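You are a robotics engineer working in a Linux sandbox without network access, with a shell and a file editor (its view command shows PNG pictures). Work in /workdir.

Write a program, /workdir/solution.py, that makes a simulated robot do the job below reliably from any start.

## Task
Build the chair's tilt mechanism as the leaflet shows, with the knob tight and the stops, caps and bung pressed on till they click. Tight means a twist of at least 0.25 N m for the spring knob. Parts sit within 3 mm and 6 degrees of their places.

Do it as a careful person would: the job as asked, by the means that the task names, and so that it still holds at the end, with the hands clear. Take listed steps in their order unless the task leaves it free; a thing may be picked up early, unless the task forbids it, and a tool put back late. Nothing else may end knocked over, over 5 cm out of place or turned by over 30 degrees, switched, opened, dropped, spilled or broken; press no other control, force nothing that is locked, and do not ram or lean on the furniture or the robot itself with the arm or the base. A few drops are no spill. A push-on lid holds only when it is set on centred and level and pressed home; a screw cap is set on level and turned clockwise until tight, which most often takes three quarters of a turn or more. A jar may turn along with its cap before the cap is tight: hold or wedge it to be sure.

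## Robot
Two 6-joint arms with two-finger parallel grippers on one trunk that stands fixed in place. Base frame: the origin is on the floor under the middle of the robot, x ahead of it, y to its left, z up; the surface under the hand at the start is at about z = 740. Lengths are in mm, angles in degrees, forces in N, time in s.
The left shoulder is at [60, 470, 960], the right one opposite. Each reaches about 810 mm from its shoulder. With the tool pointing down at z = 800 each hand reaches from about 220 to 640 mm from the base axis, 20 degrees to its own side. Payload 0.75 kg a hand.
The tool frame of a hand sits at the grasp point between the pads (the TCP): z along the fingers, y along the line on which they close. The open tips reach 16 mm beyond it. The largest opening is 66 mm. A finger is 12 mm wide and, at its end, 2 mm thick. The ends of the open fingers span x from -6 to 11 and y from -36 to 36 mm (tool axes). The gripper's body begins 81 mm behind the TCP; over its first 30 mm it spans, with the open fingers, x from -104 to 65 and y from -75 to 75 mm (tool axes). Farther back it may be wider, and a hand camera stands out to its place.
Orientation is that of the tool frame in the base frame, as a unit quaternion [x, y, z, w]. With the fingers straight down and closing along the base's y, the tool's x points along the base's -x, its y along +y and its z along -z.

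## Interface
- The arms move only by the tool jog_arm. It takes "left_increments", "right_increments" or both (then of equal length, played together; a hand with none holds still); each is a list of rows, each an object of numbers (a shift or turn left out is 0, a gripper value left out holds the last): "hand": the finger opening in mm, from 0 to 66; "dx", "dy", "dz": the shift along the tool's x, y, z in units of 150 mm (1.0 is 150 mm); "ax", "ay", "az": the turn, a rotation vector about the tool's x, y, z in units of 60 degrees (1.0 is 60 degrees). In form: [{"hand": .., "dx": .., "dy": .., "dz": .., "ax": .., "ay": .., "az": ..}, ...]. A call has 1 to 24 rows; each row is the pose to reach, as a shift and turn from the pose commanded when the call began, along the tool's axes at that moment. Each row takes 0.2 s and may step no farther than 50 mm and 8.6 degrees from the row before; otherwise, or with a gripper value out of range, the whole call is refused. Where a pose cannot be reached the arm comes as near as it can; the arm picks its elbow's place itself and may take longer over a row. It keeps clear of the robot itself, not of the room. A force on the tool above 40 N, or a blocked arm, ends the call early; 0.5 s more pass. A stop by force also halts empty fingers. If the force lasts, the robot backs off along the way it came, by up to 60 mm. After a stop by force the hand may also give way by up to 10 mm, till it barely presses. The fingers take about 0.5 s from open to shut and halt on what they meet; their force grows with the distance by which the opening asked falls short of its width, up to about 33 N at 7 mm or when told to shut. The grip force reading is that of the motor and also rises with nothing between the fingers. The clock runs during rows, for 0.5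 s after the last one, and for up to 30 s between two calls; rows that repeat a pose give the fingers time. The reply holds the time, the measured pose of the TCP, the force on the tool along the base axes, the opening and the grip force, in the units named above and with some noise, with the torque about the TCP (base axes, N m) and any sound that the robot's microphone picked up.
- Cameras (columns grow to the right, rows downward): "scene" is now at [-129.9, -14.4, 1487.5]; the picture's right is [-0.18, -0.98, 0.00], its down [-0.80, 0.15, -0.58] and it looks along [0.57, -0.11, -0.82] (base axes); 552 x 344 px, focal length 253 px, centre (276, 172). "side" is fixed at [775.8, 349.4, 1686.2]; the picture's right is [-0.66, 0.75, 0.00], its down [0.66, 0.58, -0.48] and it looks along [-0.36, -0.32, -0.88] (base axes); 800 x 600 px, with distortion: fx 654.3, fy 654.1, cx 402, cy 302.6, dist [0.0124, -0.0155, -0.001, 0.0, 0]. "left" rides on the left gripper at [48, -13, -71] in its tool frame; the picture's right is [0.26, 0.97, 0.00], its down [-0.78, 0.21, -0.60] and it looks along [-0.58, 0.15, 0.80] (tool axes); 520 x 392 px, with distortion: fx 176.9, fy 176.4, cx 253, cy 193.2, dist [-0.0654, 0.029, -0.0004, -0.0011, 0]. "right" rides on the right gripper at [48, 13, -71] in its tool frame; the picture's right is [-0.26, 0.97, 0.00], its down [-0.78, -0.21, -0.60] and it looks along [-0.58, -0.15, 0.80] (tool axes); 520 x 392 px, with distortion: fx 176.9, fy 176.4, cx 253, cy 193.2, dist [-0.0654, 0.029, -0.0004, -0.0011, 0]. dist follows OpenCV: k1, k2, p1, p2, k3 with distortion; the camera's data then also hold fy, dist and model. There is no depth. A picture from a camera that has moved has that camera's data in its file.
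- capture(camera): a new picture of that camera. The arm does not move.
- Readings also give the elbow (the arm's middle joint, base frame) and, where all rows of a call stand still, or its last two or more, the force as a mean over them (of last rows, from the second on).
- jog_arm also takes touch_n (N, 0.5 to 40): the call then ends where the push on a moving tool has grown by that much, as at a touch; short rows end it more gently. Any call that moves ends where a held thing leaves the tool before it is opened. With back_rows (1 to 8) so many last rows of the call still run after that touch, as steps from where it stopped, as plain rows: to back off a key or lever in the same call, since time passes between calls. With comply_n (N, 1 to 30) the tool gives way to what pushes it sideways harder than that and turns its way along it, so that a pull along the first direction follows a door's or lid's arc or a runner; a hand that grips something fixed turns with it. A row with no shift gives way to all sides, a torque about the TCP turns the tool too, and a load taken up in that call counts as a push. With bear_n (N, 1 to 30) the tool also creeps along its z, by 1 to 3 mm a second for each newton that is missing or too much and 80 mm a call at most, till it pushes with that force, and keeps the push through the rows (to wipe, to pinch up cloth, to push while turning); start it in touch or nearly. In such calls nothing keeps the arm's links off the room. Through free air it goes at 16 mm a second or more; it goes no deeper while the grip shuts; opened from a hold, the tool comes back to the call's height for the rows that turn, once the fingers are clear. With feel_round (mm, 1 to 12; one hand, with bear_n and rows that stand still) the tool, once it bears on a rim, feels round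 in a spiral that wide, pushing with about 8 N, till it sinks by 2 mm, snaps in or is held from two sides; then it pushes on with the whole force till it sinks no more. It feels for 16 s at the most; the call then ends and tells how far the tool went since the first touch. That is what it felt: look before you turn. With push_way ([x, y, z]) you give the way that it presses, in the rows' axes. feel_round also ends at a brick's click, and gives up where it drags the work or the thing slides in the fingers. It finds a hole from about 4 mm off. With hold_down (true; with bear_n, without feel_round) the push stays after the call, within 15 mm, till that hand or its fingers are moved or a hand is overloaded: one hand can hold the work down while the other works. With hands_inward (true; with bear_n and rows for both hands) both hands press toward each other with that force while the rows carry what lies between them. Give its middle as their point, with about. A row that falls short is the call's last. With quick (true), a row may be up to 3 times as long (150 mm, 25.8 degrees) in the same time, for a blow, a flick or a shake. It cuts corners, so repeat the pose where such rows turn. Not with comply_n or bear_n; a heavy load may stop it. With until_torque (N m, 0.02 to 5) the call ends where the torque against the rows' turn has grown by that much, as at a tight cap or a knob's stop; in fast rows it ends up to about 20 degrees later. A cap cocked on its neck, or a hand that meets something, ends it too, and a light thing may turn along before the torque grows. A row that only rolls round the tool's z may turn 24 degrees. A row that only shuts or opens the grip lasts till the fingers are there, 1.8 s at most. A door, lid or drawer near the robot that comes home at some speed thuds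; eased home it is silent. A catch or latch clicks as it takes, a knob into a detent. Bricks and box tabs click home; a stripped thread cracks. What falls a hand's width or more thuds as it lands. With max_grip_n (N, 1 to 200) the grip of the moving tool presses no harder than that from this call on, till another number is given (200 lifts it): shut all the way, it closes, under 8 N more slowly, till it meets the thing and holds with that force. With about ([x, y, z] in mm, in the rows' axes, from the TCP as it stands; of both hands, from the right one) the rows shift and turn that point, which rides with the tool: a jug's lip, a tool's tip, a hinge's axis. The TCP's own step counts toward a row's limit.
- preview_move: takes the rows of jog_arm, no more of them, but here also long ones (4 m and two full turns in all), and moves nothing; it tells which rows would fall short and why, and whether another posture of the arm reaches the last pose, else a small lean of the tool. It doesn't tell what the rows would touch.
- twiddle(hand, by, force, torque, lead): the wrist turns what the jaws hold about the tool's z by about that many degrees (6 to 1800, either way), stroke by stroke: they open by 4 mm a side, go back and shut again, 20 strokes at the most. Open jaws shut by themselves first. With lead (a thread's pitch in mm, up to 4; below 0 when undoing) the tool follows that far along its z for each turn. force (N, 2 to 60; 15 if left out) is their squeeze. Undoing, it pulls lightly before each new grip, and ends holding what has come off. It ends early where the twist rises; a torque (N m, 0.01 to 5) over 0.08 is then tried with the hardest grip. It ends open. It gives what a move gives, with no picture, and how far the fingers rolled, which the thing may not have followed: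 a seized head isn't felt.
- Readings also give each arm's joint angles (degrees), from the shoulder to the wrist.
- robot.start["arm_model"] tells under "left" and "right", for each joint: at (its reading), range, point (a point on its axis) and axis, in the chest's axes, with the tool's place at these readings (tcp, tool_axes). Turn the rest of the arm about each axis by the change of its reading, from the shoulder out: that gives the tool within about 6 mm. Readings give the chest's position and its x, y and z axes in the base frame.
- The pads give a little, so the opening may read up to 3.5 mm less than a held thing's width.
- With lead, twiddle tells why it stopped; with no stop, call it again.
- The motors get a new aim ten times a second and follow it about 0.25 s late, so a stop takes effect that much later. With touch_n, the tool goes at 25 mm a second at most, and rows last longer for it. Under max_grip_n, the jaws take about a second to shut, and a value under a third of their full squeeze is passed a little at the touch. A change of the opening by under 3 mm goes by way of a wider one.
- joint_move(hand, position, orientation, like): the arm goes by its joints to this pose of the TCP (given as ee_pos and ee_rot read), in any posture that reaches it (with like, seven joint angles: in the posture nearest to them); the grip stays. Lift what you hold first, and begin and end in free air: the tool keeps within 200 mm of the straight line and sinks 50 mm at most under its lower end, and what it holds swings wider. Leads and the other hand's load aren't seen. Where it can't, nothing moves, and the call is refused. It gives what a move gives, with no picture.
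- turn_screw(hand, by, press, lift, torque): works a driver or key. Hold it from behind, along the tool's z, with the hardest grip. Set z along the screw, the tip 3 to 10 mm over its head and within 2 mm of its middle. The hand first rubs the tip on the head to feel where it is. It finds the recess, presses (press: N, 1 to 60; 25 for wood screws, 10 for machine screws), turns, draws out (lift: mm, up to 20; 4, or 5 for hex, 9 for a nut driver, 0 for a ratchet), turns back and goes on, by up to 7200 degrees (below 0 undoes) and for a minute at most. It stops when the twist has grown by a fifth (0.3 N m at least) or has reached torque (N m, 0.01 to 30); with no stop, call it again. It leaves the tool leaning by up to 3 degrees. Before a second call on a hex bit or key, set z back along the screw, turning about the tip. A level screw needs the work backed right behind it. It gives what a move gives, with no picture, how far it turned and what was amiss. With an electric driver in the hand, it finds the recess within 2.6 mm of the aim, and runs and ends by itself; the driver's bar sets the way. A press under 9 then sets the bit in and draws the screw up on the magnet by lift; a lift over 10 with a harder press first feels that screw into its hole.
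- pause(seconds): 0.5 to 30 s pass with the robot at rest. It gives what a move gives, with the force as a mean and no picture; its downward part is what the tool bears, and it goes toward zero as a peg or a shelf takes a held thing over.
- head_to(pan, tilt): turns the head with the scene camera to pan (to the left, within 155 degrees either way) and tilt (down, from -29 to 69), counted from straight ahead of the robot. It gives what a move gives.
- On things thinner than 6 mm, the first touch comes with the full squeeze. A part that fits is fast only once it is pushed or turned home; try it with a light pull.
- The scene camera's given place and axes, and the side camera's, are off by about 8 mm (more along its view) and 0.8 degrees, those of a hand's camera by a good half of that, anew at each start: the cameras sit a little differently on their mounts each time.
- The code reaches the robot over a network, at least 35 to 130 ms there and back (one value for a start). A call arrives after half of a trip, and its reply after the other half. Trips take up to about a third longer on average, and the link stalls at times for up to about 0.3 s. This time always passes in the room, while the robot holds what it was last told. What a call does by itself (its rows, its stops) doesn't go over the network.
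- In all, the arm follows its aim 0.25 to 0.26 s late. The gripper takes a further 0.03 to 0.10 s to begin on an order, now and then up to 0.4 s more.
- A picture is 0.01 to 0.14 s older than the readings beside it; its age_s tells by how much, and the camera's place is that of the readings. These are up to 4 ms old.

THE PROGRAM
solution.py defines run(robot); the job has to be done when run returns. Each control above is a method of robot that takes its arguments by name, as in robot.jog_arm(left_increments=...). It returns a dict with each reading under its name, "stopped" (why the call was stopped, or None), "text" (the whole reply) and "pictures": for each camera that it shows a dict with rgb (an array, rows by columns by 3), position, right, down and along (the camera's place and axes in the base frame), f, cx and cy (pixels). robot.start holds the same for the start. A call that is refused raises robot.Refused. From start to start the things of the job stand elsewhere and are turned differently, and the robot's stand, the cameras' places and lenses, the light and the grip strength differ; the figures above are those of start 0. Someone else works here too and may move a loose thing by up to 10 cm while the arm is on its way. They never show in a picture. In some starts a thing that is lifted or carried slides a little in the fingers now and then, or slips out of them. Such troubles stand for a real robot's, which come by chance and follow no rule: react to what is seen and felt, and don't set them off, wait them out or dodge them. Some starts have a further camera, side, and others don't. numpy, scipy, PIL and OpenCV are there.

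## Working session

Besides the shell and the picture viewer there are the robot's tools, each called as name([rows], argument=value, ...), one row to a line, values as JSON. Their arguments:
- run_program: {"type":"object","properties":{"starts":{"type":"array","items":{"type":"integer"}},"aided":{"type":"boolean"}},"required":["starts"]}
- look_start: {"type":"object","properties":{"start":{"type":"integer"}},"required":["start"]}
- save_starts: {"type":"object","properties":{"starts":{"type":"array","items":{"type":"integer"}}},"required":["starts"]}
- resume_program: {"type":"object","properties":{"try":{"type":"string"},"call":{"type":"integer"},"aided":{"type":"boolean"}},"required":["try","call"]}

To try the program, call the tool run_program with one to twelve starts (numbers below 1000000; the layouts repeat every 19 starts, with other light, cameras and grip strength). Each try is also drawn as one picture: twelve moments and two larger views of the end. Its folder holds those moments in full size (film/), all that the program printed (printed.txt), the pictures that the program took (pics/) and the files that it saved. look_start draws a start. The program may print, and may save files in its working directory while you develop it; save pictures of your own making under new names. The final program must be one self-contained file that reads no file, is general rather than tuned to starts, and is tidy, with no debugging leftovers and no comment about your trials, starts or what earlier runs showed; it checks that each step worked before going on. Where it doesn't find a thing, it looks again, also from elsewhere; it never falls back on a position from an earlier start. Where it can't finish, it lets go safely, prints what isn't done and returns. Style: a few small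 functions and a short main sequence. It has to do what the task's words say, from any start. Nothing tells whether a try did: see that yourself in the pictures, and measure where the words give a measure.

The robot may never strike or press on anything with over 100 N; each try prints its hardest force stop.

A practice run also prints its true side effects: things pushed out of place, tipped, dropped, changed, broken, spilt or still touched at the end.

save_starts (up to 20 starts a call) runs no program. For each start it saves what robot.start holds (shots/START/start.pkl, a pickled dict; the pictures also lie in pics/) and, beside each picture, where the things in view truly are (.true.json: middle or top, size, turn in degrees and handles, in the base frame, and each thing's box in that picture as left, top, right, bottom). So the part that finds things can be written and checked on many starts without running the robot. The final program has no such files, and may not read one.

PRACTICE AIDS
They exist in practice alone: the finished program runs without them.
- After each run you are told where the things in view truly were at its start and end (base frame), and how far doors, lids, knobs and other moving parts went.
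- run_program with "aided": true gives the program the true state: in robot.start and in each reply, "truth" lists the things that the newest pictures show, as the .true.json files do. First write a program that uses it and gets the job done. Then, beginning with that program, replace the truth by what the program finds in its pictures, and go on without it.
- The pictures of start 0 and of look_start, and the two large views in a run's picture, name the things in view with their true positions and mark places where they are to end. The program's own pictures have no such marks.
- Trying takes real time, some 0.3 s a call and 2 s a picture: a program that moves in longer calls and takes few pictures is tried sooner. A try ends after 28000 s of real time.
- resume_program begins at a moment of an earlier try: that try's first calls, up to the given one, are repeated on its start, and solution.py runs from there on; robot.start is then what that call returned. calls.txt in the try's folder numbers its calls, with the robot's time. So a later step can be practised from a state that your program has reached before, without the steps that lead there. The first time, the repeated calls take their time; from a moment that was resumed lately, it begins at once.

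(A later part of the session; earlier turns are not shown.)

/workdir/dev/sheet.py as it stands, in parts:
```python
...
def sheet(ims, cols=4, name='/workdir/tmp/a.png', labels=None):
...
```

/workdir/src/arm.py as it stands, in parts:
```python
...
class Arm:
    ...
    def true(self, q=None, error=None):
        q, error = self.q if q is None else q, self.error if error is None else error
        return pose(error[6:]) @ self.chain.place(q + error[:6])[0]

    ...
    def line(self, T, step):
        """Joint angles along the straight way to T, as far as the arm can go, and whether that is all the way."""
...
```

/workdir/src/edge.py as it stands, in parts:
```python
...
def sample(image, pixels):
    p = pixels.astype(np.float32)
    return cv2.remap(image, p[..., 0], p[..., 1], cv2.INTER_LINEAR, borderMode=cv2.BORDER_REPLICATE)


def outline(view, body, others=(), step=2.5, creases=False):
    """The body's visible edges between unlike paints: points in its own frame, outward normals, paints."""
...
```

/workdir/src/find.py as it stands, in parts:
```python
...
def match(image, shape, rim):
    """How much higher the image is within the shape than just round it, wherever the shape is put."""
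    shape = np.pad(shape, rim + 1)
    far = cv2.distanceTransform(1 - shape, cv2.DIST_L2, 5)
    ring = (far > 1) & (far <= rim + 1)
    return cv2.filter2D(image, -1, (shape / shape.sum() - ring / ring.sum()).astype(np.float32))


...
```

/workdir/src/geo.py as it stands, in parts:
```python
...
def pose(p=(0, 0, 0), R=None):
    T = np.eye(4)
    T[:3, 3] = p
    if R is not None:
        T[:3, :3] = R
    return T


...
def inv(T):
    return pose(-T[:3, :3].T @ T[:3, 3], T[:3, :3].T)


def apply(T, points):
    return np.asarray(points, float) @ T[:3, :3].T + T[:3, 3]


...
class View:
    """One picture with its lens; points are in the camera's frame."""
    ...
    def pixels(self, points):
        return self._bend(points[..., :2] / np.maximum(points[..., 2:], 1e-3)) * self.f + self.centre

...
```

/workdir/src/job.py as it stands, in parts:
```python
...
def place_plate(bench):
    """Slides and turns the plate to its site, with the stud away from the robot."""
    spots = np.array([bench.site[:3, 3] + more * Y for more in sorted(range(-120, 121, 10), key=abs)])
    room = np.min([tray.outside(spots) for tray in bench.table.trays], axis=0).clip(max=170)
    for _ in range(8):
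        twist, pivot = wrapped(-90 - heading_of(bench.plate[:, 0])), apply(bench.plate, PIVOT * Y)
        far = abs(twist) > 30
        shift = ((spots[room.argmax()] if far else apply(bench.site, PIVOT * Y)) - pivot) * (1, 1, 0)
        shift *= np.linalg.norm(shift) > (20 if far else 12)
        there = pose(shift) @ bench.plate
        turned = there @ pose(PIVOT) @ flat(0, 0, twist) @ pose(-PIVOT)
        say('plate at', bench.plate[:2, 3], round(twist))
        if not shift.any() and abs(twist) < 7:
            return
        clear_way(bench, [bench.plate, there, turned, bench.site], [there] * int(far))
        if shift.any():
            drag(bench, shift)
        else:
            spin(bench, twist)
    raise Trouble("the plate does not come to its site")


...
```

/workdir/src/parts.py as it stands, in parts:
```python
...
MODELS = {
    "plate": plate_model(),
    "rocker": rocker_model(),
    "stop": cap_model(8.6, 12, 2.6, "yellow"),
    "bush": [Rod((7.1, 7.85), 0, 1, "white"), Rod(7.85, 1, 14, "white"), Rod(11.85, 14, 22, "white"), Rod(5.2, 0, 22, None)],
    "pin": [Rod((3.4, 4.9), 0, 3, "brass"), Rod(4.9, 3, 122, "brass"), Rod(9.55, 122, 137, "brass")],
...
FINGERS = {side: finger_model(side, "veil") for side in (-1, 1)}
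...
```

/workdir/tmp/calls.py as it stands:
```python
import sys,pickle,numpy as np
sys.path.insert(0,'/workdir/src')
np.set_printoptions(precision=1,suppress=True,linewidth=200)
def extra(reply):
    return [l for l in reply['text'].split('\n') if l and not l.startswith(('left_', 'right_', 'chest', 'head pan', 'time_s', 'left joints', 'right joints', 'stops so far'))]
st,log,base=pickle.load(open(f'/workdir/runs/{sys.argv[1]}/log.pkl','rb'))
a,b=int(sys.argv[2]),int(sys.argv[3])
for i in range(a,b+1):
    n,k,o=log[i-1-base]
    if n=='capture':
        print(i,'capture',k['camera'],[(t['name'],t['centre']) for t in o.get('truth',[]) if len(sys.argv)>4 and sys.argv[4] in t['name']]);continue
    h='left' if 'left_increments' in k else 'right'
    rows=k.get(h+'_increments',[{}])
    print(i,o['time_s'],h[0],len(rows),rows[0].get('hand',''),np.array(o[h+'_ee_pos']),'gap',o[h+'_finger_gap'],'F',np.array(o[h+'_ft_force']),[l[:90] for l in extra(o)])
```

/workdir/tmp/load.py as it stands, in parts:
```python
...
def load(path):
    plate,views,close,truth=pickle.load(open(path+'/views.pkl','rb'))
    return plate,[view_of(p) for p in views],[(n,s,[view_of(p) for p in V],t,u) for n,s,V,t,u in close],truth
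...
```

```bash
cd /workdir; cat > tmp/o.py <<'E'
"""o.py RUN [from step] [to step] [level]"""
import sys,re
lo=int(sys.argv[2]) if len(sys.argv)>2 else -1;hi=int(sys.argv[3]) if len(sys.argv)>3 else 99;lv=int(sys.argv[4]) if len(sys.argv)>4 else 0
k=-1;line=''
for l in open(f'/workdir/runs/{sys.argv[1]}/out.txt'):
    l=re.sub(r'array\(|\)|np\.\w+\(','',l.rstrip());l=re.sub(r'(\d)\.(?=[ \],])',r'\1',l);l=re.sub(r'(\.\d\d)\d+',r'\1',l);l=re.sub(r'\s+',' ',l).replace('[ ','[').replace(' ]',']').replace('-0 ','0 ').replace('-0]','0]').strip()
    if l.startswith('====='): k=int(l.split()[1])
    if not lo<=k<=hi or l.startswith('CHECK'): continue
    w=l.split()[0] if l else ''
    if w=='land' and lv<3: continue
    if re.match(r'u\d+$|L$',w):
        if lv>=1: line+=' '+w+re.sub(r' \[\] #\d+','',l[len(w):]).replace(' [','[',1)
        elif w=='L': line+='L'
        else: line+='u'
        continue
    if lv<2 and (l.startswith(('plate [','held ','first ','second ','grasp ','plate at','seated','true ')) ): continue
    if line: print('   ',line);line=''
    print(l[:190])
if line: print('   ',line)
E
python tmp/o.py 042_start2 0 12 0 | head -90
```

```text
===== 0 stop #59
inspect bung right (0, -5, 75 [313 -312.9 751.7] 0.72 ([315.5, -310.3, 740.5, 0.6, -3.6, 0], 0
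laying 0 right [435 -280 740] 1.3
take bung right 1.3 [314.7 -310.4 753] [1 9.9 26.7 98.1 -108.6 35.7]
drag right [1, -90, 0, 22] [-69.6 -26 0] 3.6
spin right -20 270 13.65
inspect stop right (0, -20, 75 [591.4 -77.7 746.2] 0.78 ([589.5, -77.8, 739.9, 1.1, 0.1, 0], 0.24
plans stop [('right', 11.8, None]
take stop right 11.8 [589.5 -77.9 745.9] [-4.6 -8.1 15.5 -135.9 -78.5 -42.9]
    LLuuuuuu
seen [0.3 0.6 -1] [] #142
TRUE stop [0.5 0.6 0] yaw -157.0 tilt 0 plate [370.0, -131.0] -88.0
===== 1 stop #146
inspect stop left (0, -20, 115 [634.1 176.6 750.6] 0.79 ([634.1, 174.1, 741.3, -0.7, 0.3, 0], 0.27
plans stop [None, None]
laying 0 left [375 35 740] 17.9
take stop left 17.9 [634.2 174.2 747.3] [-7 0 17.7 177.3 0 31.3]
inspect stop left (0, -20, 75 [378 33.9 747] 0.79 ([378.9, 33.8, 740.4, -0.3, -0.3, 0], 0.26
plans stop [('right', 7.2, ('left', 13.3]
take stop right 7.2 [378.9 33.8 746.4] [0 -6.2 18.3 -119.3 -119.3 -15.7]
    LLuuuu
seen [-0.5 0.6 1.8] [] #209
TRUE stop [0.5 0.3 0] yaw -76.0 tilt 0 plate [370.0, -131.0] -88.0
===== 2 stop #213
inspect stop left (0, -5, 75 [436.3 384.8 748.3] 0.81 ([436.4, 383.1, 741.5, -0.7, -0.8, 0], 0.33
plans stop [None, None]
laying 0 left [375 35 740] 3.8
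take stop left 3.8 [436.3 383.1 747.5] [-2.3 2.3 19.5 166.3 -68.9 0]
inspect stop left (0, -20, 75 [377 33.3 747.3] 0.8 ([377.4, 32.4, 740.6, -0.5, -0.1, 0], 0.26
plans stop [('right', 6.5, None]
take stop right 6.5 [377.4 32.5 746.6] [0 -6.2 18.3 -119.3 -119.3 -15.7]
    LLuuuuu
seen [-0.3 0 1.7] [] #283
TRUE stop [0.2 0.6 0] yaw -58.0 tilt 0 plate [370.0, -131.0] -88.0
===== 3 rocker #287
plans rocker [None, ('left', 1.4]
take rocker left 1.4 [568 218.5 787.7] [-6.4 -51 31.4 173.9 0 46.6]
    LLuuuuuuuuuuuuuuuu
seen [0.8 0.3 1.5] [] #334
TRUE rocker [0.3 2 0] yaw 0.0 tilt 0 plate [370.0, -131.0] -88.0
===== 4 bush #338
plans bush [('right', 5.5]
brace left 7.0 (-62, 18, 4 270 30
take bush right 5.5 [393.5 -365.4 776.7] [7.9 0 30.6 159.7 0 -83.1]
    LLuuuuLuuuuuuuLuuuuuuuuuuu
seen [1.2 -0.2 1.4] [] #391
TRUE bush [1.6 0.5 0] yaw 170.0 tilt 94 plate [370.0, -131.0] -88.0
===== 5 bush #395
plans bush [('left', 5.4]
brace right 2.0 (62, 40, 4 180 0
take bush left 5.4 [398.5 196 777.5] [7.9 0 30.6 159.7 0 -83.1]
    LLuuuuuuuuuuuu
seen [0.1 -0.2 0.4] [] #441
TRUE bush [-0.3 0.5 0] yaw 70.0 tilt 90 plate [370.0, -131.0] -88.0
===== 6 pin #441
plans pin [('right', 2.2]
    u
take pin right 2.2 [318.2 -434 779.7] [7.1 0 89 159.7 0 -83.1]
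    LLuuuuuuuuuuuuuuuuuuuuuuuuuuuuuuuu
seen [3.1 0.3 0.6] [] #510
TRUE pin [2.1 -0.1 0] yaw -6.0 tilt 89 plate [371.0, -133.0] -88.0
===== 7 pin cap #510
plans pin cap [('left', 1.4]
    u
take pin cap left 1.4 [399 279.7 778.3] [8.8 0 23.2 -159.7 0 83.1]
    LLuuuuuuu
seen [0.8 0.1 0.2] [] #547
TRUE pin cap [-2.3 0.2 1] yaw 35.0 tilt 89 plate [371.0, -133.0] -88.0
===== 8 lever #551
plans lever [('left', 2.8]
brace right 5.9 (62, -88, 4 90 15
take lever left 2.8 [323.3 215.6 777.9] [7.9 0 63.4 155.9 0 -90]
    LLuuuuuuuuuuuuuuuuuuuuu
seen [-3.6 -1.4 -0.4] [] #615
TRUE lever [0.3 -1.1 -1] yaw 86.0 tilt 90 plate [371.0, -133.0] -88.0
===== 9 lever cap #615
plans lever cap [('right', 2.3]
    u
take lever cap right 2.3 [393.3 -450.8 779] [9.6 0 23.7 159.7 0 -83.1]
    LLuuuuuuuuuu
seen [0.9 -0.1 2.2] [] #656
TRUE lever cap [2.9 0.5 1] yaw 0.0 tilt 89 plate [371.0, -133.0] -88.0
===== 10 seat #660
plans seat [('right', 5.6, None]
take seat right 5.6 [469.5 -362.8 768.1] [-3.2 0.9 17.5 178.5 -23.5 0]
    LLuuuuuuuuuuuuuuu
seen [-0.5 -0.5 0.8] [] #703
TRUE seat [0.6 0 1] yaw -16.0 tilt 0 plate [371.0, -133.0] -88.0
===== 11 spring #707
inspect spring right (0, -20, 75 [557 -537.9 770.1] 0.61 ([550.6, -527.2, 755.5, 0.5, -0.3, 0], 0
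```

```bash
cd /workdir; python tmp/o.py 042_start19 0 3 0 | head -50
```

```text
===== 0 stop #60
drag right [1, -90, 20, 22] [-152.9 -52.1 0] 16.4
spin right 131 90 84.27
drag right [1, -90, 0, 22] [-15.5 10 0] 3.6
inspect stop left (0, -20, 75 [424.8 178.5 759.2] 0.93 ([424.4, 177.6, 753.4, -0.4, -0.6, 0], 0.25
plans stop [None, ('left', 5.8]
take stop left 5.8 [424.3 177.7 759.4] [4.5 -2.6 18.8 -44.1 -164.5 -3.9]
    LLuuuuuu
seen [0.2 0 -0.9] [] #137
TRUE stop [-0.3 -0.1 0] yaw 161.0 tilt 0 plate [379.0, -88.0] -93.0
===== 1 stop #141
inspect stop left (0, -20, 75 [531.4 133.8 747.4] 0.84 ([530.9, 133 , 740.6, 0.5, -0.5, 0], 0.25
plans stop [None, ('left', 9.0]
take stop left 9.0 [530.8 133 746.6] [0 7 17.7 116.4 -116.4 20.5]
    LLuuuuuuuuuuuuuuuuu
seen [-0.1 -1.4 -1.6] [] #187
TRUE stop [0.8 -0.1 0] yaw -53.0 tilt 0 plate [379.0, -88.0] -93.0
===== 2 stop #191
inspect stop left (0, -20, 75 [496.7 267.3 760.6] 0.9 ([495.4, 266.9, 753.7, -0.6, -1.1, 0], 0.25
plans stop [None, None]
laying 0 left [410 80 740] 3.9
take stop left 3.9 [495.2 266.9 759.7] [3.2 -0.9 19.5 23.5 178.5 0]
inspect stop left (0, -20, 75 [412.4 79.5 746.6] 0.83 ([413 , 76.7, 740.7, -0.3, -0.3, 0], 0.26
plans stop [('right', 9.7, None]
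take stop right 9.7 [412.9 76.7 746.7] [-6.1 -6.1 16.3 -151.2 -62.6 -40.5]
    LLuuuuuuuuu
seen [-0.1 0.4 0.2] [] #256
TRUE stop [-0.7 -0.3 0] yaw -105.0 tilt 0 plate [379.0, -88.0] -93.0
===== 3 rocker #260
plans rocker [None, ('left', 0.2]
take rocker left 0.2 [614 273.3 786.7] [-5 -51 32.9 178.5 0 23.5]
    LLuuuuuuuuuuuuuuuuuuuuuuuuuuuuuuu
seen [11.5 -2.2 55.9] [] #319
TROUBLE the rocker does not go home #319
===== 3 rocker #319
recover rocker 37.7 [370.2 -97.2 825.3]
inspect rocker left (0, -20, 75 [531.9 94.7 770.8] 0.06 ([529 , 77.7, 756.7, 1.4, -2.5, -20.5], 0
detect rocker 0.25(709 -156 0.15(795 -52 0.27(696 -145 0.16(796 -49
detect rocker 0.09(536 -269 0.09(430 -289 -0.02(612 -278
detect rocker 0.09(375 -371 0.16(374 -352 0.27(371 -413 0.26(371 -392
detect rocker 0.07(373 -370 0.17(374 -353 0.28(371 -413 0.27(371 -392
TROUBLE the rocker is not to be found #462
===== 3 rocker #462
detect rocker 0.14(374 -374 0.17(374 -350 0.28(371 -413 0.25(371 -392
detect rocker 0.11(373 -339 0.14(374 -352 0.28(371 -413 0.24(371 -391
TROUBLE the rocker is not to be found #576
===== 3 rocker #576
detect rocker 0.13(373 -374 0.16(374 -352 0.27(371 -413 0.27(371 -390
detect rocker 0.13(372 -375 0.17(374 -349 0.25(371 -393 0.24(372 -386
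TROUBLE the rocker is not to be found #690
```

```bash
cd /workdir; python tmp/o.py 042_start19 3 3 2 | head -22 | cut -c1-900; python tmp/o.py 042_start2 11 12 0 | head -24; python tmp/o.py 042_start2 12 12 2 | head -14 | cut -c1-700
cat > show.py <<'E'
import sys;sys.path.insert(0,'/workdir/src');sys.path.append('/workdir/dev')
from dbg import *
from sheet import sheet
run=sys.argv[1];st,log,*base=pickle.load(open(f'/workdir/runs/{run}/log.pkl','rb'));log=[('',)]*(base[0] if base else 0)+log;notes=pickle.load(open(f'/workdir/runs/{run}/notes.pkl','rb'))
N={}
for n in notes: N[n[0]]=n
idx=[i for i,l in enumerate(log) if l[0]=='capture']
if len(sys.argv)<3 or '-' in sys.argv[2]:
    a,b=map(int,sys.argv[2].split('-')) if len(sys.argv)>2 else (0,9999)
    print(' '.join('%d%s'%(i+1,log[i][1]['camera'][0]+('*' if i in N else '')) for i in idx if a<=i+1<=b));sys.exit()
sel=[int(a)-1 for a in sys.argv[2].split(',')];z=float(sys.argv[3]) if len(sys.argv)>3 else 2
crop=[int(int(a)*z) for a in (sys.argv[4] if len(sys.argv)>4 else '0,260,60,460').split(',')]
ims=[]
for i in sel:
    v=View(list(log[i][2]['pictures'].values())[0]);im=cv2.resize((255*(v.rgb/255)**.7).astype(np.uint8),None,fx=z,fy=z,interpolation=cv2.INTER_CUBIC)
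    if i in N:
        _,h,mount,gap,B=N[i];B=[(MODELS[n] if isinstance(n,str) else n,T) for n,T in B];F=[(FINGERS[s],inv(mount)@pose(Y*s*gap/2)) for s in(-1,1)]
        for k,b in enumerate(B):
            P=outline(v,b,F+B[:k]+B[k+1:],2,len(sys.argv)>5)[0]
            for p in v.pixels(apply(b[1],P)): cv2.circle(im,tuple(np.round(((p+.5)*z-.5)*16).astype(int)),11,[(0,255,0),(255,0,255),(0,255,255)][min(k,2)],-1,cv2.LINE_AA,4)
    ims.append(im[crop[0]:crop[1],crop[2]:crop[3]])
sheet(ims,max(1,min(len(ims),1700//ims[0].shape[1])),labels=[s+1 for s in sel])
E
cat dev/sheet.py; python show.py 042_start19 260-335;python show.py 042_start15 240-420; python show.py 042_start2 750-830
```

```text
===== 3 rocker #260
plate at [381.3 -85.1] 3
plans rocker [None, ('left', 0.2]
take rocker left 0.2 [614 273.3 786.7] [-5 -51 32.9 178.5 0 23.5]
first [-0.7 -1 -0.5] [0.8 0.5 -0.5 0.2 3.3 -0.5] [499 585] [0.7]
second [0.2 0 0 0.1 0.5 -0.1] [948 1104] [0.7]
true [-1.5 2.4 1.2] tilt 0 1
grasp [0.4 0.6 -0.6 -0.2 0 0] 35.7
plate [0.2 1.1 -1 -0.2 0.3 0.3] 134 150
held [-0.2 -0.4 0.2 0.4 -0.2 0.3] [258 423] [0.4]
     L[-0.4 -1.7 77]
plate [0.1 0 -1.2 -0.2 0.3 0] 134 146
held [-0.2 -0.3 0.3 0.5 -0.1 0.4] [265 416] [0.5]
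     L[-1.5 1.4 77.8] u0[-0.7 2.1 77.6] u2[-0.4 1.8 76.4] u0[-0.8 1.2 76.5] u2[0.4 1.1 74.8] u0[0.7 1.1 75] u2[0.7 1.3 74.9] u4[0.9 1.3 74.7] u4[1.3 1.1 74.4] u5[2.1 0.7 71.6] u3[2.1 0.6 71.5] u2[2.7 0.8 71.3] u4[3.4 0.3 70.5] u4[3.5 0.3 70.5] u6[3.1 -0.3 67.3] u4[4.3 -0.7 65.3] u2[5.1 -0.7 65.3] u4[5.1 -0.7 65.4] u6[5.9 -1 63.5] u4[6.6 -0.7 63.6] u6[7.2 -1.3 61.7] u4[8.1 -1.5 60.6] u4[8.4 -1.4 60.5] u6[8.1 -1.6 60.6] u8[7.9 -1.9 58.9] u6[8.3 -1.9 58.8] u8[9.4 -2.4 56.4] u6[10 -2.7 54.8] u4[11.3 -2.4 55.2] u6[11.4 -2.5 55.3] u8[11.6 -2.5 54.6] u8[11.6 -2.5 54.5]
plate [0.3 0 -0.8 -0.2 0.3 0] 160 171
held [-1.1 -0.1 -0.1 0.2 0.4 -1.1] [132 418] [0.3]
seen [11.5 -2.2 55.9] [] #319
TROUBLE the rocker does not go home #319
===== 3 rocker #319
recover rocker 37.7 [370.2 -97.2 825.3]
plate at [382.5 -85.7] 2
inspect rocker left (0, -20, 75 [531.9 94.7 770.8] 0.06 ([529 , 77.7, 756.7, 1.4, -2.5, -20.5], 0
===== 11 spring #707
inspect spring right (0, -20, 75 [557 -537.9 770.1] 0.61 ([550.6, -527.2, 755.5, 0.5, -0.3, 0], 0
plans spring [('right', 0.3, None]
take spring right 0.3 [550.5 -527.4 777.5] [2.4 4.1 34.9 83.3 -144.3 11]
    LLuuuuuuuuuuuuu
seen [-0.4 4 2.5] [] #748
TRUE spring [4.5 -2.1 6.5] yaw 48.0 tilt 4 plate [371.0, -133.0] -88.0
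===== 12 washer #752
plans washer [('right', 1.2, None]
take washer right 1.2 [468.7 -504.5 769.4] [4.5 -4.5 14.2 -63.5 -153.3 -8.4]
    LLuuuuuuuuuuuu
seen [0 -0.3 7.8] [] #797
TROUBLE the washer does not go home #797
===== 12 washer #797
recover washer 35.9 [417.7 -132.9 821.4]
inspect washer right (0, -20, 75 [509.2 -280 744.7] 0.3 ([510.2, -279.4, 745.1, -0.4, 0.7, 0], 0
detect washer 0.03(453 -92 0.06(469 -307 0.05(440 -250
detect washer 0.03(445 -95 0.10(358 17 0.49(559 111 0.03(285 -100
inspect washer left (0, -20, 75 [559.3 111.9 764] 0.08 ([562.4, 96.2, 764.5, 3.6, -7.5, -0.2], 0
detect washer 0.22(815 113 0.25(781 167 0.21(804 109 0.10(416 -307
detect washer 0.21(820 115 0.23(784 169 0.20(804 109 0.09(419 -307
TROUBLE the washer is not to be found #945
===== 12 washer #945
detect washer 0.22(819 114 0.24(782 168 0.20(804 108 0.10(417 -308
===== 12 washer #752
plans washer [('right', 1.2, None]
take washer right 1.2 [468.7 -504.5 769.4] [4.5 -4.5 14.2 -63.5 -153.3 -8.4]
first [0.1 1.2 -1.1] [0.1 -0.3 -1.1 0.1 0 0] [102 102] [0.9]
second [-0.1 -0.2 -1.1 0.1 0 0] [201 205] [0.8]
true [-1.4 -1.5 3.2] tilt 0 0
grasp [1 -0.8 -0.2 0.1 -0.2 -0.3] 35.9
plate [-2.2 0.8 -0.3 0.1 0.5 0.1] 121 123
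held [0.2 0.1 0.4 0 0.1 0] [43 80] [0.4]
     L[-0.6 -0.3 21.9]
plate [-0.1 0.9 0 0.1 0.4 0] 131 134
held [0.2 0.1 0.3 0 0 0] [36 69] [0.4]
     L[-1.7 -0.2 19.3] u0[-1.4 -0.3 19] u2[-1.2 -0.1 17.4] u0[-1.2 -0.1 16.7] u2[-1.2 -0.3 15] u0[-1.6 0.1 14.8] u2[-1 0.1 13.7] u2[-0.7 -0.1 12.1] u2[-0.3 -0.4 8.3] u2[0.1 -0.3 7] u2[-0.1 -0.1 7.1] u4[-0.2 0.1 7.1] u6[0 0 7]
plate [0.2 -0.5 -0.3 0.1 0.5 -0.1] 114 129
import sys, pickle, numpy as np, cv2
def pics(run):
    st,log=pickle.load(open(f'/workdir/runs/{run}/log.pkl','rb'))
    return [list(o['pictures'].values())[0] for n,k,o in log if n=='capture']
def sheet(ims, cols=4, name='/workdir/tmp/a.png', labels=None):
    H=max(i.shape[0] for i in ims);W=max(i.shape[1] for i in ims)
    rows=(len(ims)+cols-1)//cols
    S=np.zeros((rows*H,cols*W,3),np.uint8)
    for j,i in enumerate(ims):
        i=np.ascontiguousarray(i).copy()
        if labels is not None: cv2.putText(i,str(labels[j]),(4,18),0,0.6,(0,255,255),2)
        S[j//cols*H:j//cols*H+i.shape[0],j%cols*W:j%cols*W+i.shape[1]]=i
    cv2.imwrite(name,S[...,::-1])
def gam(im,g=0.6): return (255*(im/255.)**g).astype(np.uint8)
260r* 264l* 267l* 276l* 282l* 319l* 333l 335l*
241l* 245l* 248l* 265l 267l* 269l 272l 274l 276l 278l 280l 283l 285l* 288r 290r* 293l 295l 297l 299l 301l 303l 307l 310l 312l 314l 316l 318l 321r 323r 325r 327r 329r 331r 335r 338r 340r 342r 344r 346r 349l 351l* 353l 355l* 357l 359l 361l 363l 365l 367l 371l 374l 376l 378l 380l 382l 385r 387r 389r 391r 393r 395r 399r 402r 404r 406r 408r 410r 413l 415l* 417l 419l*
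752r* 757r* 762r* 773r* 779r* 797r* 810r 812r* 814r 817r 819r 821r 823r 825r 829l
```

```bash
cd /workdir; python show.py 042_start19 276,282,319,335 1.5 0,300,0,520; cp tmp/a.png tmp/b.png; python show.py 042_start15 248,349,351 1.0 0,392,0,520
```

```text
(no output)
```

View /workdir/tmp/b.png

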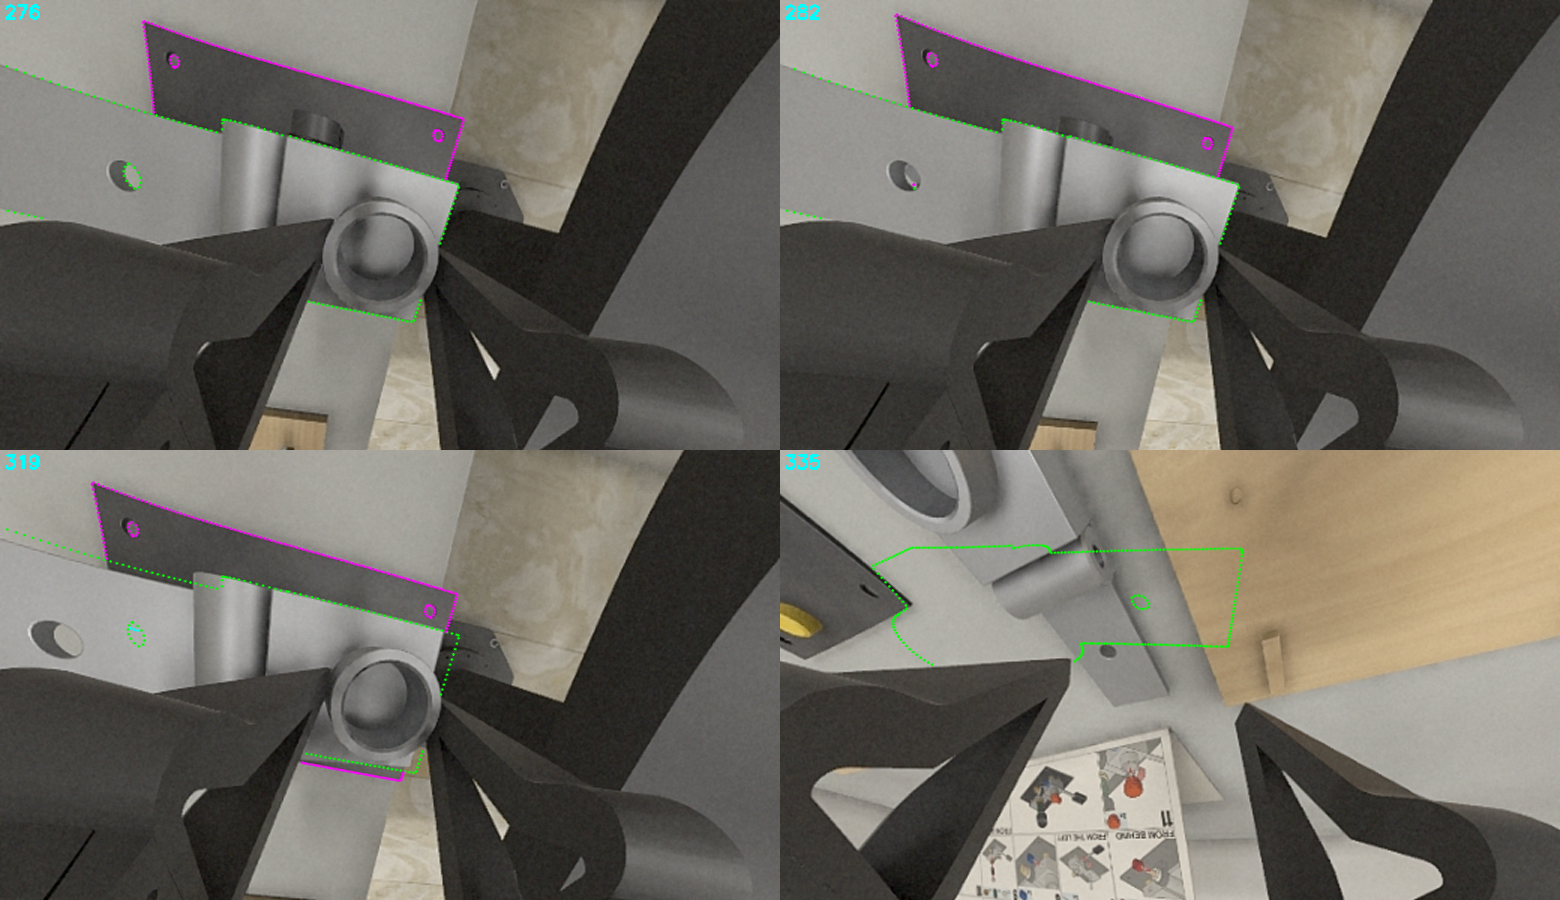

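View /workdir/tmp/a.png

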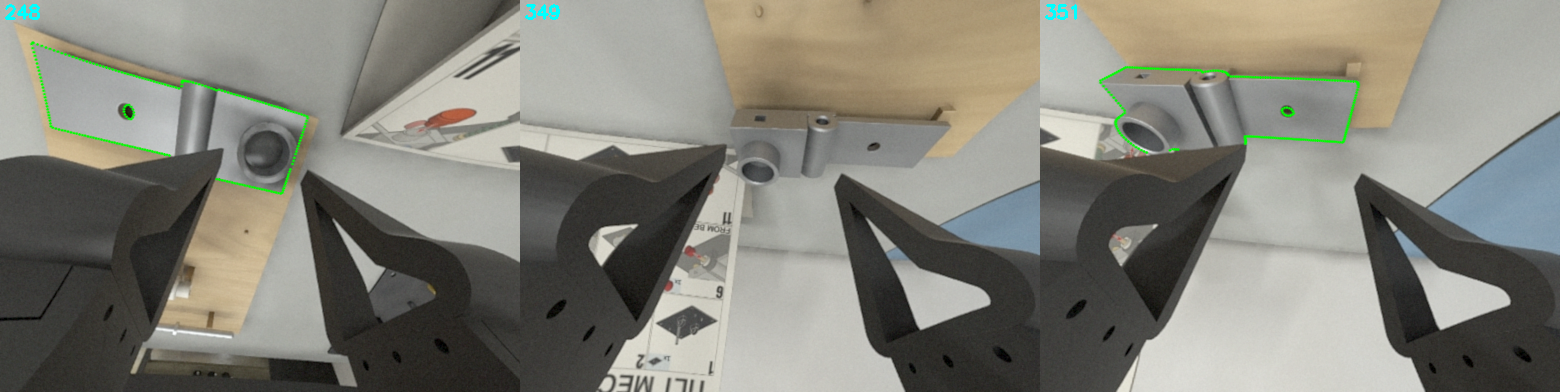

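```bash
cd /workdir; python tmp/o.py 042_start2 4 9 1 | grep -v -E "^(plans|take|brace)" | cut -c1-800; python - <<'E'
import json
t=json.load(open('/workdir/shots/0/pics/000_side.true.json'));print(str(t)[:700])
E
grep -l snap runs/0[23]*/out.txt | tr '\n' ' '
```

```text
===== 4 bush #338
     L[0.9 0 18.7] L[-0.7 0.6 15.4] u0[-0.3 -0.3 14.3] u2[-0.4 -0.3 14.2] u4[-0.4 -0.3 14.2] u6[-0.3 -0.5 14] L[0.1 0.5 16.2] u0[-0.3 0.9 14.1] u0[-0.9 -0.2 14.2] u2[-0.9 -0.3 14.1] u4[-1 -0.5 14] u4[-0.8 -0.5 14] u5[-1 -0.6 13.9] u6[-1.3 -0.6 13.9] L[2.1 -0.3 15.8] u0[2 -0.7 13] u0[1.8 -0.7 12.6] u2[1.7 -0.8 12.6] u4[2.5 -0.2 8.3] u2[2.5 -0.1 4.6] u2[1.9 -0.1 0.7] u2[1.6 -0.7 0.5] u4[1.6 -0.5 0.6] u6[1.5 -0.6 0.3] u6[2.3 -0.5 0.4] u7[2.2 -0.5 0.3]
seen [1.2 -0.2 1.4] [] #391
TRUE bush [1.6 0.5 0] yaw 170.0 tilt 94 plate [370.0, -131.0] -88.0
===== 5 bush #395
     L[-0.2 0.8 18.7] L[0.1 0.7 17.2] u0[-0.4 -0.3 14.2] u0[0.2 0.1 13.3] u2[1.3 -0.7 11.3] u0[0.4 -0.9 9.8] u2[1.1 -0.9 6.9] u2[1.3 -1.1 5.2] u2[1.1 -1.1 1] u2[0.9 -1.1 0.5] u4[0.9 -1 0.5] u6[0.7 -0.9 0.5] u6[0.7 -1 0.5] u7[0.7 -0.9 0.5]
seen [0.1 -0.2 0.4] [] #441
TRUE bush [-0.3 0.5 0] yaw 70.0 tilt 90 plate [370.0, -131.0] -88.0
===== 6 pin #441
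     u3[0.1 -0.3 0.4]
     L[-0.6 0 128.5] L[0.6 0.8 124] u0[-0.3 0 122.7] u2[-0.7 -0.6 120.4] u0[-1.2 -0.9 120.1] u2[-0.2 -0.1 116.2] u2[0 0.4 111.6] u2[0.4 0.6 106] u2[0.7 0.4 97.4] u2[0.6 -0.3 88.1] u2[0.5 -0.6 79] u2[0.8 -0.2 71.1] u2[1.1 0 63.7] u2[1.2 0.2 58.5] u2[0.9 0.3 55.8] u2[1 0.2 55.3] u4[1.7 -0.1 52.3] u2[-0.4 -0.8 49] u2[0.1 -1.1 45.6] u2[0.3 -1.2 39.3] u2[-0.2 -1.2 35] u2[-0.3 -1.3 34.9] u4[-0.3 -1.6 34.8] u6[-0.1 -1.1 34.3] u6[1.2 -1 33.2] u6[3.8 1.3 23.6] u4[3.8 0.8 16.7] u2[3.4 1 8.2] u2[1.1 0.3 1.3] u2[0.7 -0.3 1.1] u4[1 -0.5 1.2] u6[0.9 -0.4 1.2] u6[1.2 0.3 1.1] u7[1.8 -0.5 1]
seen [3.1 0.3 0.6] [] #510
TRUE pin [2.1 -0.1 0] yaw -6.0 tilt 89 plate [371.0, -133.0] -88.0
===== 7 pin cap #510
     u3[1.6 0.4 0.4]
     L[0.7 0.6 21.3] L[0.1 -0.7 16.2] u0[1.7 1.2 13.7] u0[1.8 1.3 12.3] u2[1.7 0.8 10.8] u0[1.3 0.2 10.4] u2[0.6 -0.4 8.6] u2[0.5 -0.3 4.8] u2[-0.4 0.2 0.9] ['heard: snap'] #545
seen [0.8 0.1 0.2] [] #547
TRUE pin cap [-2.3 0.2 1] yaw 35.0 tilt 89 plate [371.0, -133.0] -88.0
===== 8 lever #551
     L[-0.3 0.3 81.1] L[-0.5 -0.2 77.5] u0[0.4 0.9 75] u0[0 1.2 73.4] u0[-0.8 0.5 72.2] u2[-0.7 0.4 70.8] u0[-0.6 -0.1 69.5] u2[-0.7 -0.4 67] u2[-0.7 -0.3 62.1] u2[-0.7 -0.6 53.9] u2[-0.4 -0.6 46.1] u2[-0.6 -0.3 38.5] u2[-0.7 -0.5 30.8] u2[-0.3 0.1 28.2] u2[0.2 0 23.7] u2[0.6 -0.3 15.4] u2[0.8 -0.7 7] u2[0.7 -0.3 -0.1] u2[0.2 -0.4 -0.5] u4[-0.1 -0.3 -0.6] u6[-0.3 0 -0.6] u6[-0.1 -0.2 -0.7] u7[-0.3 -0.6 -0.9]
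seen [-3.6 -1.4 -0.4] [] #615
TRUE lever [0.3 -1.1 -1] yaw 86.0 tilt 90 plate [371.0, -133.0] -88.0
===== 9 lever cap #615
     u3[-3.6 -1.6 -0.4]
     L[0.7 -0.6 21.2] L[-0.5 0 17.2] u0[-0.9 -1.8 15.2] u0[-0.2 -1.6 13.7] u0[-0.3 -0.8 12] u0[-0.6 -0.5 11.3] u2[0.6 -0.4 7.2] u2[0.7 0.5 4.2] u2[0 -0.3 3.6] u4[-0.1 -0.5 3.4] u6[-0.1 -0.3 3.1] u6[1.2 0.3 2.2] ['heard: snap'] #654
seen [0.9 -0.1 2.2] [] #656
TRUE lever cap [2.9 0.5 1] yaw 0.0 tilt 89 plate [371.0, -133.0] -88.0
{'time_s': 0.0, 'things': [{'name': 'cheek plate', 'centre': [520.0, -39.0, 786.0], 'size': [150.0, 220.0, 92.0], 'yaw': 151.0, 'tilt': 0, 'foot_top_z': [740.0, 832.0], 'box': [267, 272, 396, 419]}, {'name': 'socket rocker', 'centre': [615.0, 270.0, 785.0], 'size': [60.0, 186.0, 50.0], 'yaw': 0.0, 'tilt': 0, 'foot_top_z': [760.0, 810.0], 'box': [374, 452, 506, 582]}, {'name': 'pivot bush', 'centre': [445.0, 248.0, 776.0], 'size': [23.0, 23.0, 22.0], 'yaw': 90.0, 'tilt': 91, 'foot_top_z': [764.0, 788.0], 'box': [494, 406, 515, 426]}, {'name': 'pivot bush', 'centre': [414.0, -308.0, 776.0], 'size': [23.0, 23.0, 22.0], 'yaw': 88.0, 'tilt': 91, 'foot_top_z': [764.0, 788.0], 'box': [250, 189, 268
runs/021_start15/out.txt runs/033_start15/out.txt runs/034_start15/out.txt 
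```

```bash
cd /workdir; python - <<'E'
import json
t=json.load(open('/workdir/shots/0/pics/000_side.true.json'));print(t.keys())
for x in t['things']: print(x['name'],x['size'],x['foot_top_z'],[k for k in x if k not in('name','size','foot_top_z','centre','yaw','tilt','box')])
E
python tmp/calls.py 042_start2 508 512 'pivot pin' | grep capt;python tmp/calls.py 042_start2 546 551 'pin' | grep capt; python show.py 042_start2 500-665
```

```text
dict_keys(['time_s', 'things'])
cheek plate [150.0, 220.0, 92.0] [740.0, 832.0] []
socket rocker [60.0, 186.0, 50.0] [760.0, 810.0] []
pivot bush [23.0, 23.0, 22.0] [764.0, 788.0] []
pivot bush [23.0, 23.0, 22.0] [764.0, 788.0] []
pivot pin [19.0, 19.0, 137.0] [766.0, 786.0] []
paddle lever [14.0, 32.0, 198.0] [769.0, 783.0] []
spring seat [37.0, 37.0, 12.0] [760.0, 772.0] []
tension spring [31.0, 31.0, 44.0] [740.0, 771.0] []
thrust washer [36.0, 36.0, 5.0] [762.0, 767.0] []
tilt stop [17.0, 17.0, 12.0] [752.0, 764.0] []
tilt stop [17.0, 17.0, 12.0] [752.0, 764.0] []
tilt stop [17.0, 17.0, 12.0] [740.0, 752.0] []
pin cap [20.0, 20.0, 18.0] [766.0, 786.0] []
lever cap [16.0, 16.0, 18.0] [768.0, 784.0] []
spring knob [47.0, 47.0, 33.0] [739.0, 789.0] []
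socket bung [36.0, 36.0, 25.0] [740.0, 765.0] []
510 capture right [('pivot pin', [361.0, -135.0, 770.0])]
547 capture left [('pivot pin', [361.0, -135.0, 770.0]), ('pin cap', [359.0, -69.0, 771.0])]
551 capture left [('pivot pin', [361.0, -135.0, 770.0]), ('pin cap', [359.0, -69.0, 771.0])]
510r* 516l* 519l* 529l* 535l* 547l* 551l* 558r 564l* 568l* 577l* 583l* 597l* 603l* 615l* 620r* 626r* 637r* 641r* 656r* 660r*
```

View /workdir/runs/042_start2/film.png

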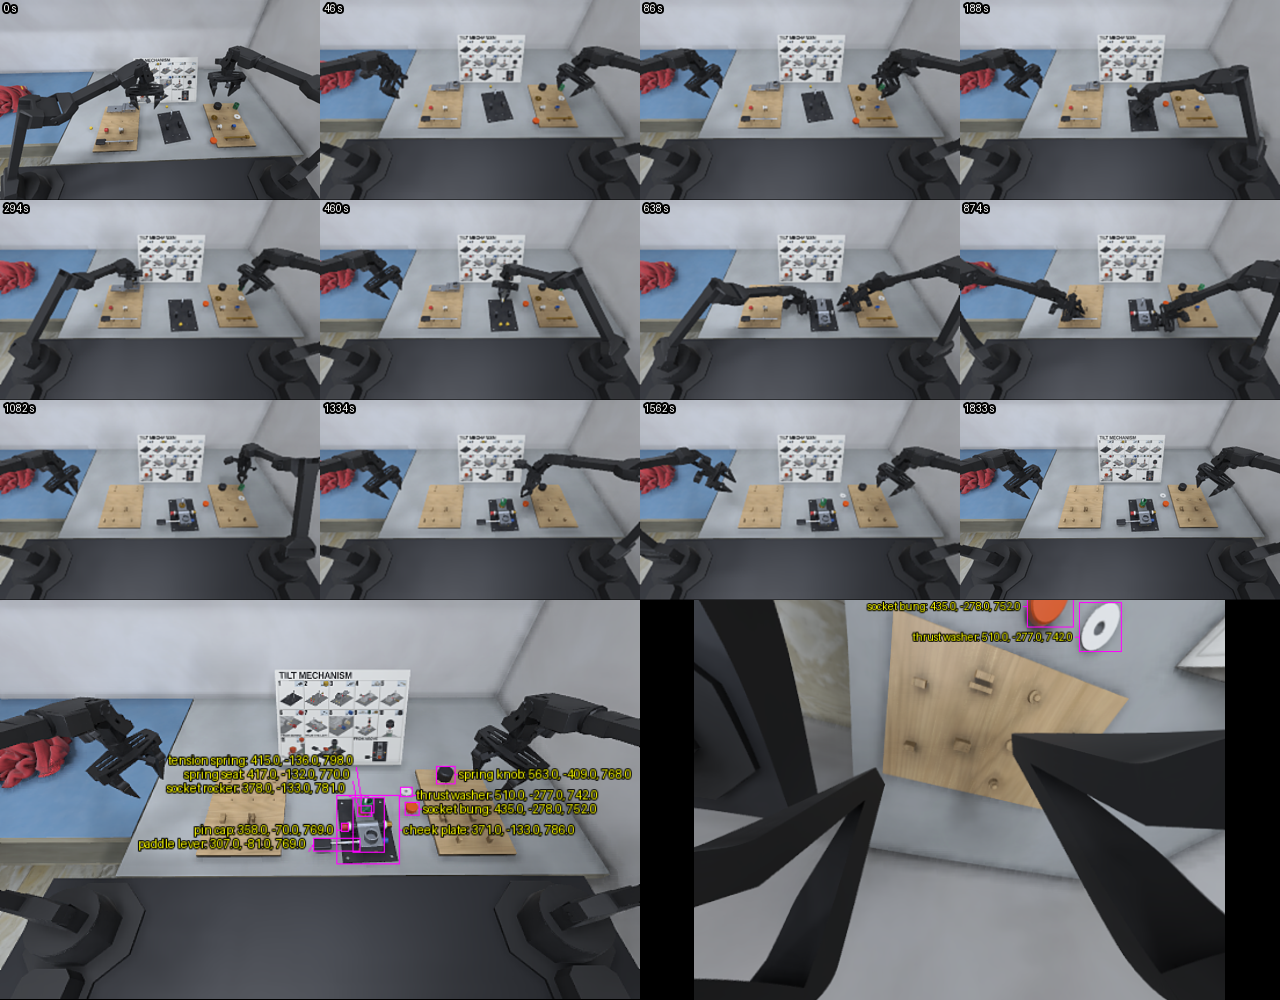

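```bash
cd /workdir/tmp; cat > lf.py <<'E'
import sys,pickle;sys.path.insert(0,'/workdir/src');sys.path.append('/workdir/dev')
from dbg import *
from sheet import sheet
ims=[]
for i in (0,1,3,4,9,12,14,18):
    st=pickle.load(open(f'/workdir/shots/{i}/start.pkl','rb'))
    P=st['pictures'].get('side');k='side'
    if P is None: P=st['pictures']['scene'];k='scene'
    v=View(P)
    F=np.stack(np.meshgrid(np.arange(1000,150,-2.5),np.arange(520,-520,-2.5),indexing='ij'),-1)
    uv=v.pixels(apply(inv(v.place),np.dstack([F,np.full(F.shape[:2],740)])))
    im=sample(v.rgb,uv).astype(np.uint8)
    for x in range(200,1000,100): cv2.line(im,(0,int((1000-x)/2.5)),(12,int((1000-x)/2.5)),(255,0,0))
    ims.append(im)
sheet(ims,4,labels=(0,1,3,4,9,12,14,18))
E
python lf.py
```

```text
(no output)
```

View /workdir/tmp/a.png

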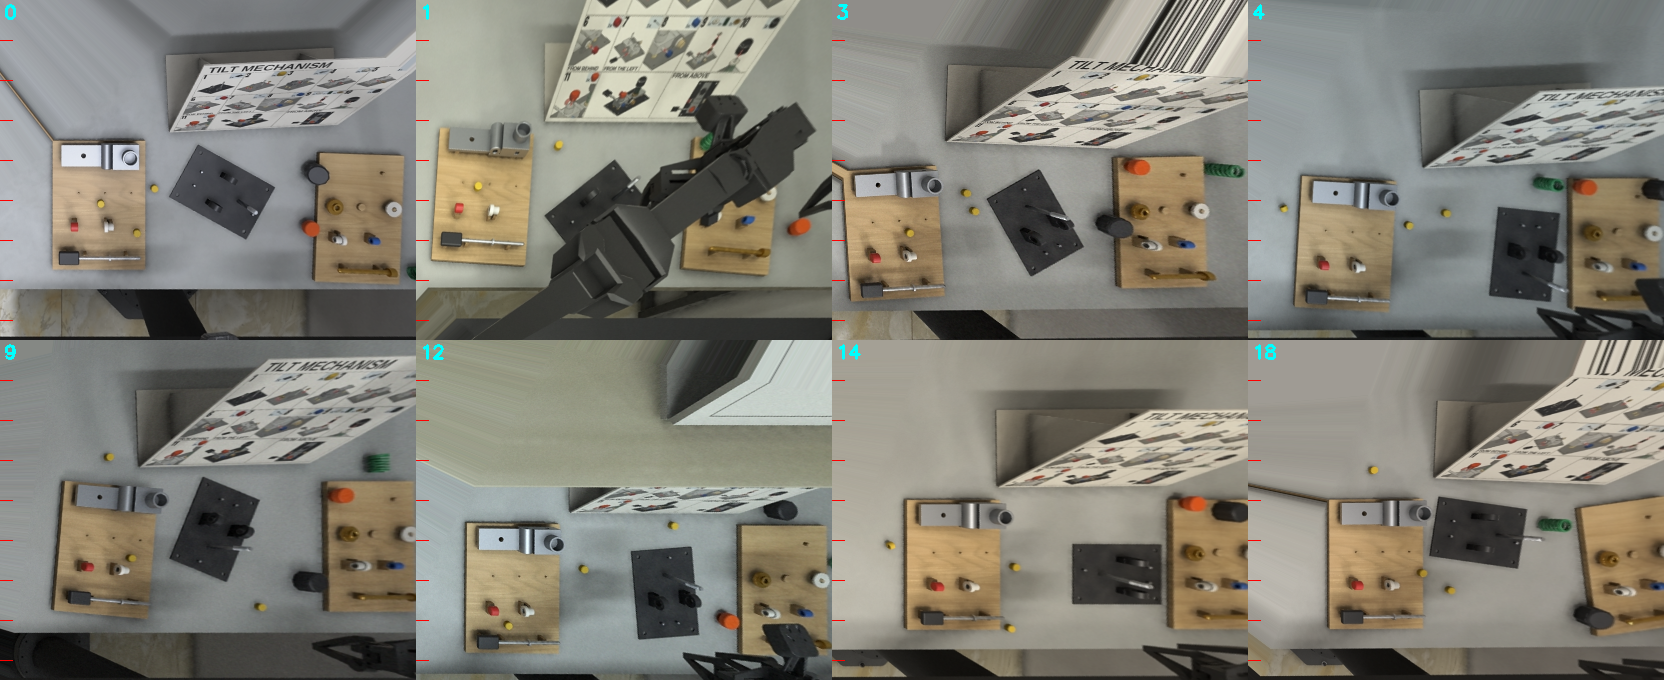

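```bash
cd /workdir/tmp; awk '/===== (1|3|9) /{p=1;print;next} /=====/{p=0} p' ma.txt | grep -E "=====|edge|drag|spin|knob|TROUBLE" | head -30;  grep -h edge ma.txt mb.txt | tr '\n' ';'; awk '/===== 0 /{p=1;print;next} /=====/{p=0} p' ma.txt | head -12
```

```text
===== 1 fitted 13 calls 510 72 s
edge 284 site [384.  70.]
drag left [1, -90, 0, 22] [-71.  -1.   0.] 3.6
spin left 64 270 118.71888133760936
plans knob [None, None]
plans knob [None, None]
plans knob [None, None]
plans knob [None, None]
TROUBLE 13 the knob cannot be brought to its place ['make_ready']
plans knob [None, None]
plans knob [None, None]
plans knob [None, None]
plans knob [None, None]
TROUBLE 13 the knob cannot be brought to its place ['make_ready']
===== 3 fitted 13 calls 510 114 s
edge 233 site [333.  40.]
drag left [-1, -90, 0, 22] [-110.   20.    0.] 3.6
spin left -41 90 38.26352246087854
plans knob []
plans knob [None, None]
plans knob [None, None]
plans knob [None, None]
TROUBLE 13 the knob cannot be brought to its place ['make_ready']
plans knob [None, None]
plans knob [None, None]
plans knob [None, None]
plans knob [None, None]
TROUBLE 13 the knob cannot be brought to its place ['make_ready']
===== 9 fitted 0 calls 37 8 s
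edge 293 site [ 403. -100.]
edge 271 site [371. -70.];edge 284 site [384.  70.];edge 251 site [ 391. -120.];edge 233 site [333.  40.];edge 203 site [353. -60.];edge 222 site [352. -50.];edge 253 site [353. -60.];edge 254 site [354. -60.];edge 275 site [ 415. -120.];edge 293 site [ 403. -100.];edge 220 site [360. -60.];edge 289 site [ 409. -110.];edge 204 site [344. -50.];edge 245 site [345. -50.];edge 251 site [ 391. -120.];edge 239 site [369. -70.];edge 251 site [361. -60.];edge 243 site [ 383. -110.];===== 0 fitted 15 calls 463 41 s
edge 271 site [371. -70.]
drag right [-1, -90, 20, 22] [-154.  -40.    0.] 18.0
spin right 131 90 86.21747888909951
plans stop [None, ('left', 6.4)]
plans stop [None, ('left', 7.6)]
plans stop [None, ('left', 21.4)]
HIT left plate ['offer', 'move', 'follow']
HIT left plate ['offer', 'line_up', 'land']
HIT left plate ['push_home', 'enter', 'line_up']
plans rocker [None, ('left', 0.0)]
plans bush [('right', 5.5)]
```

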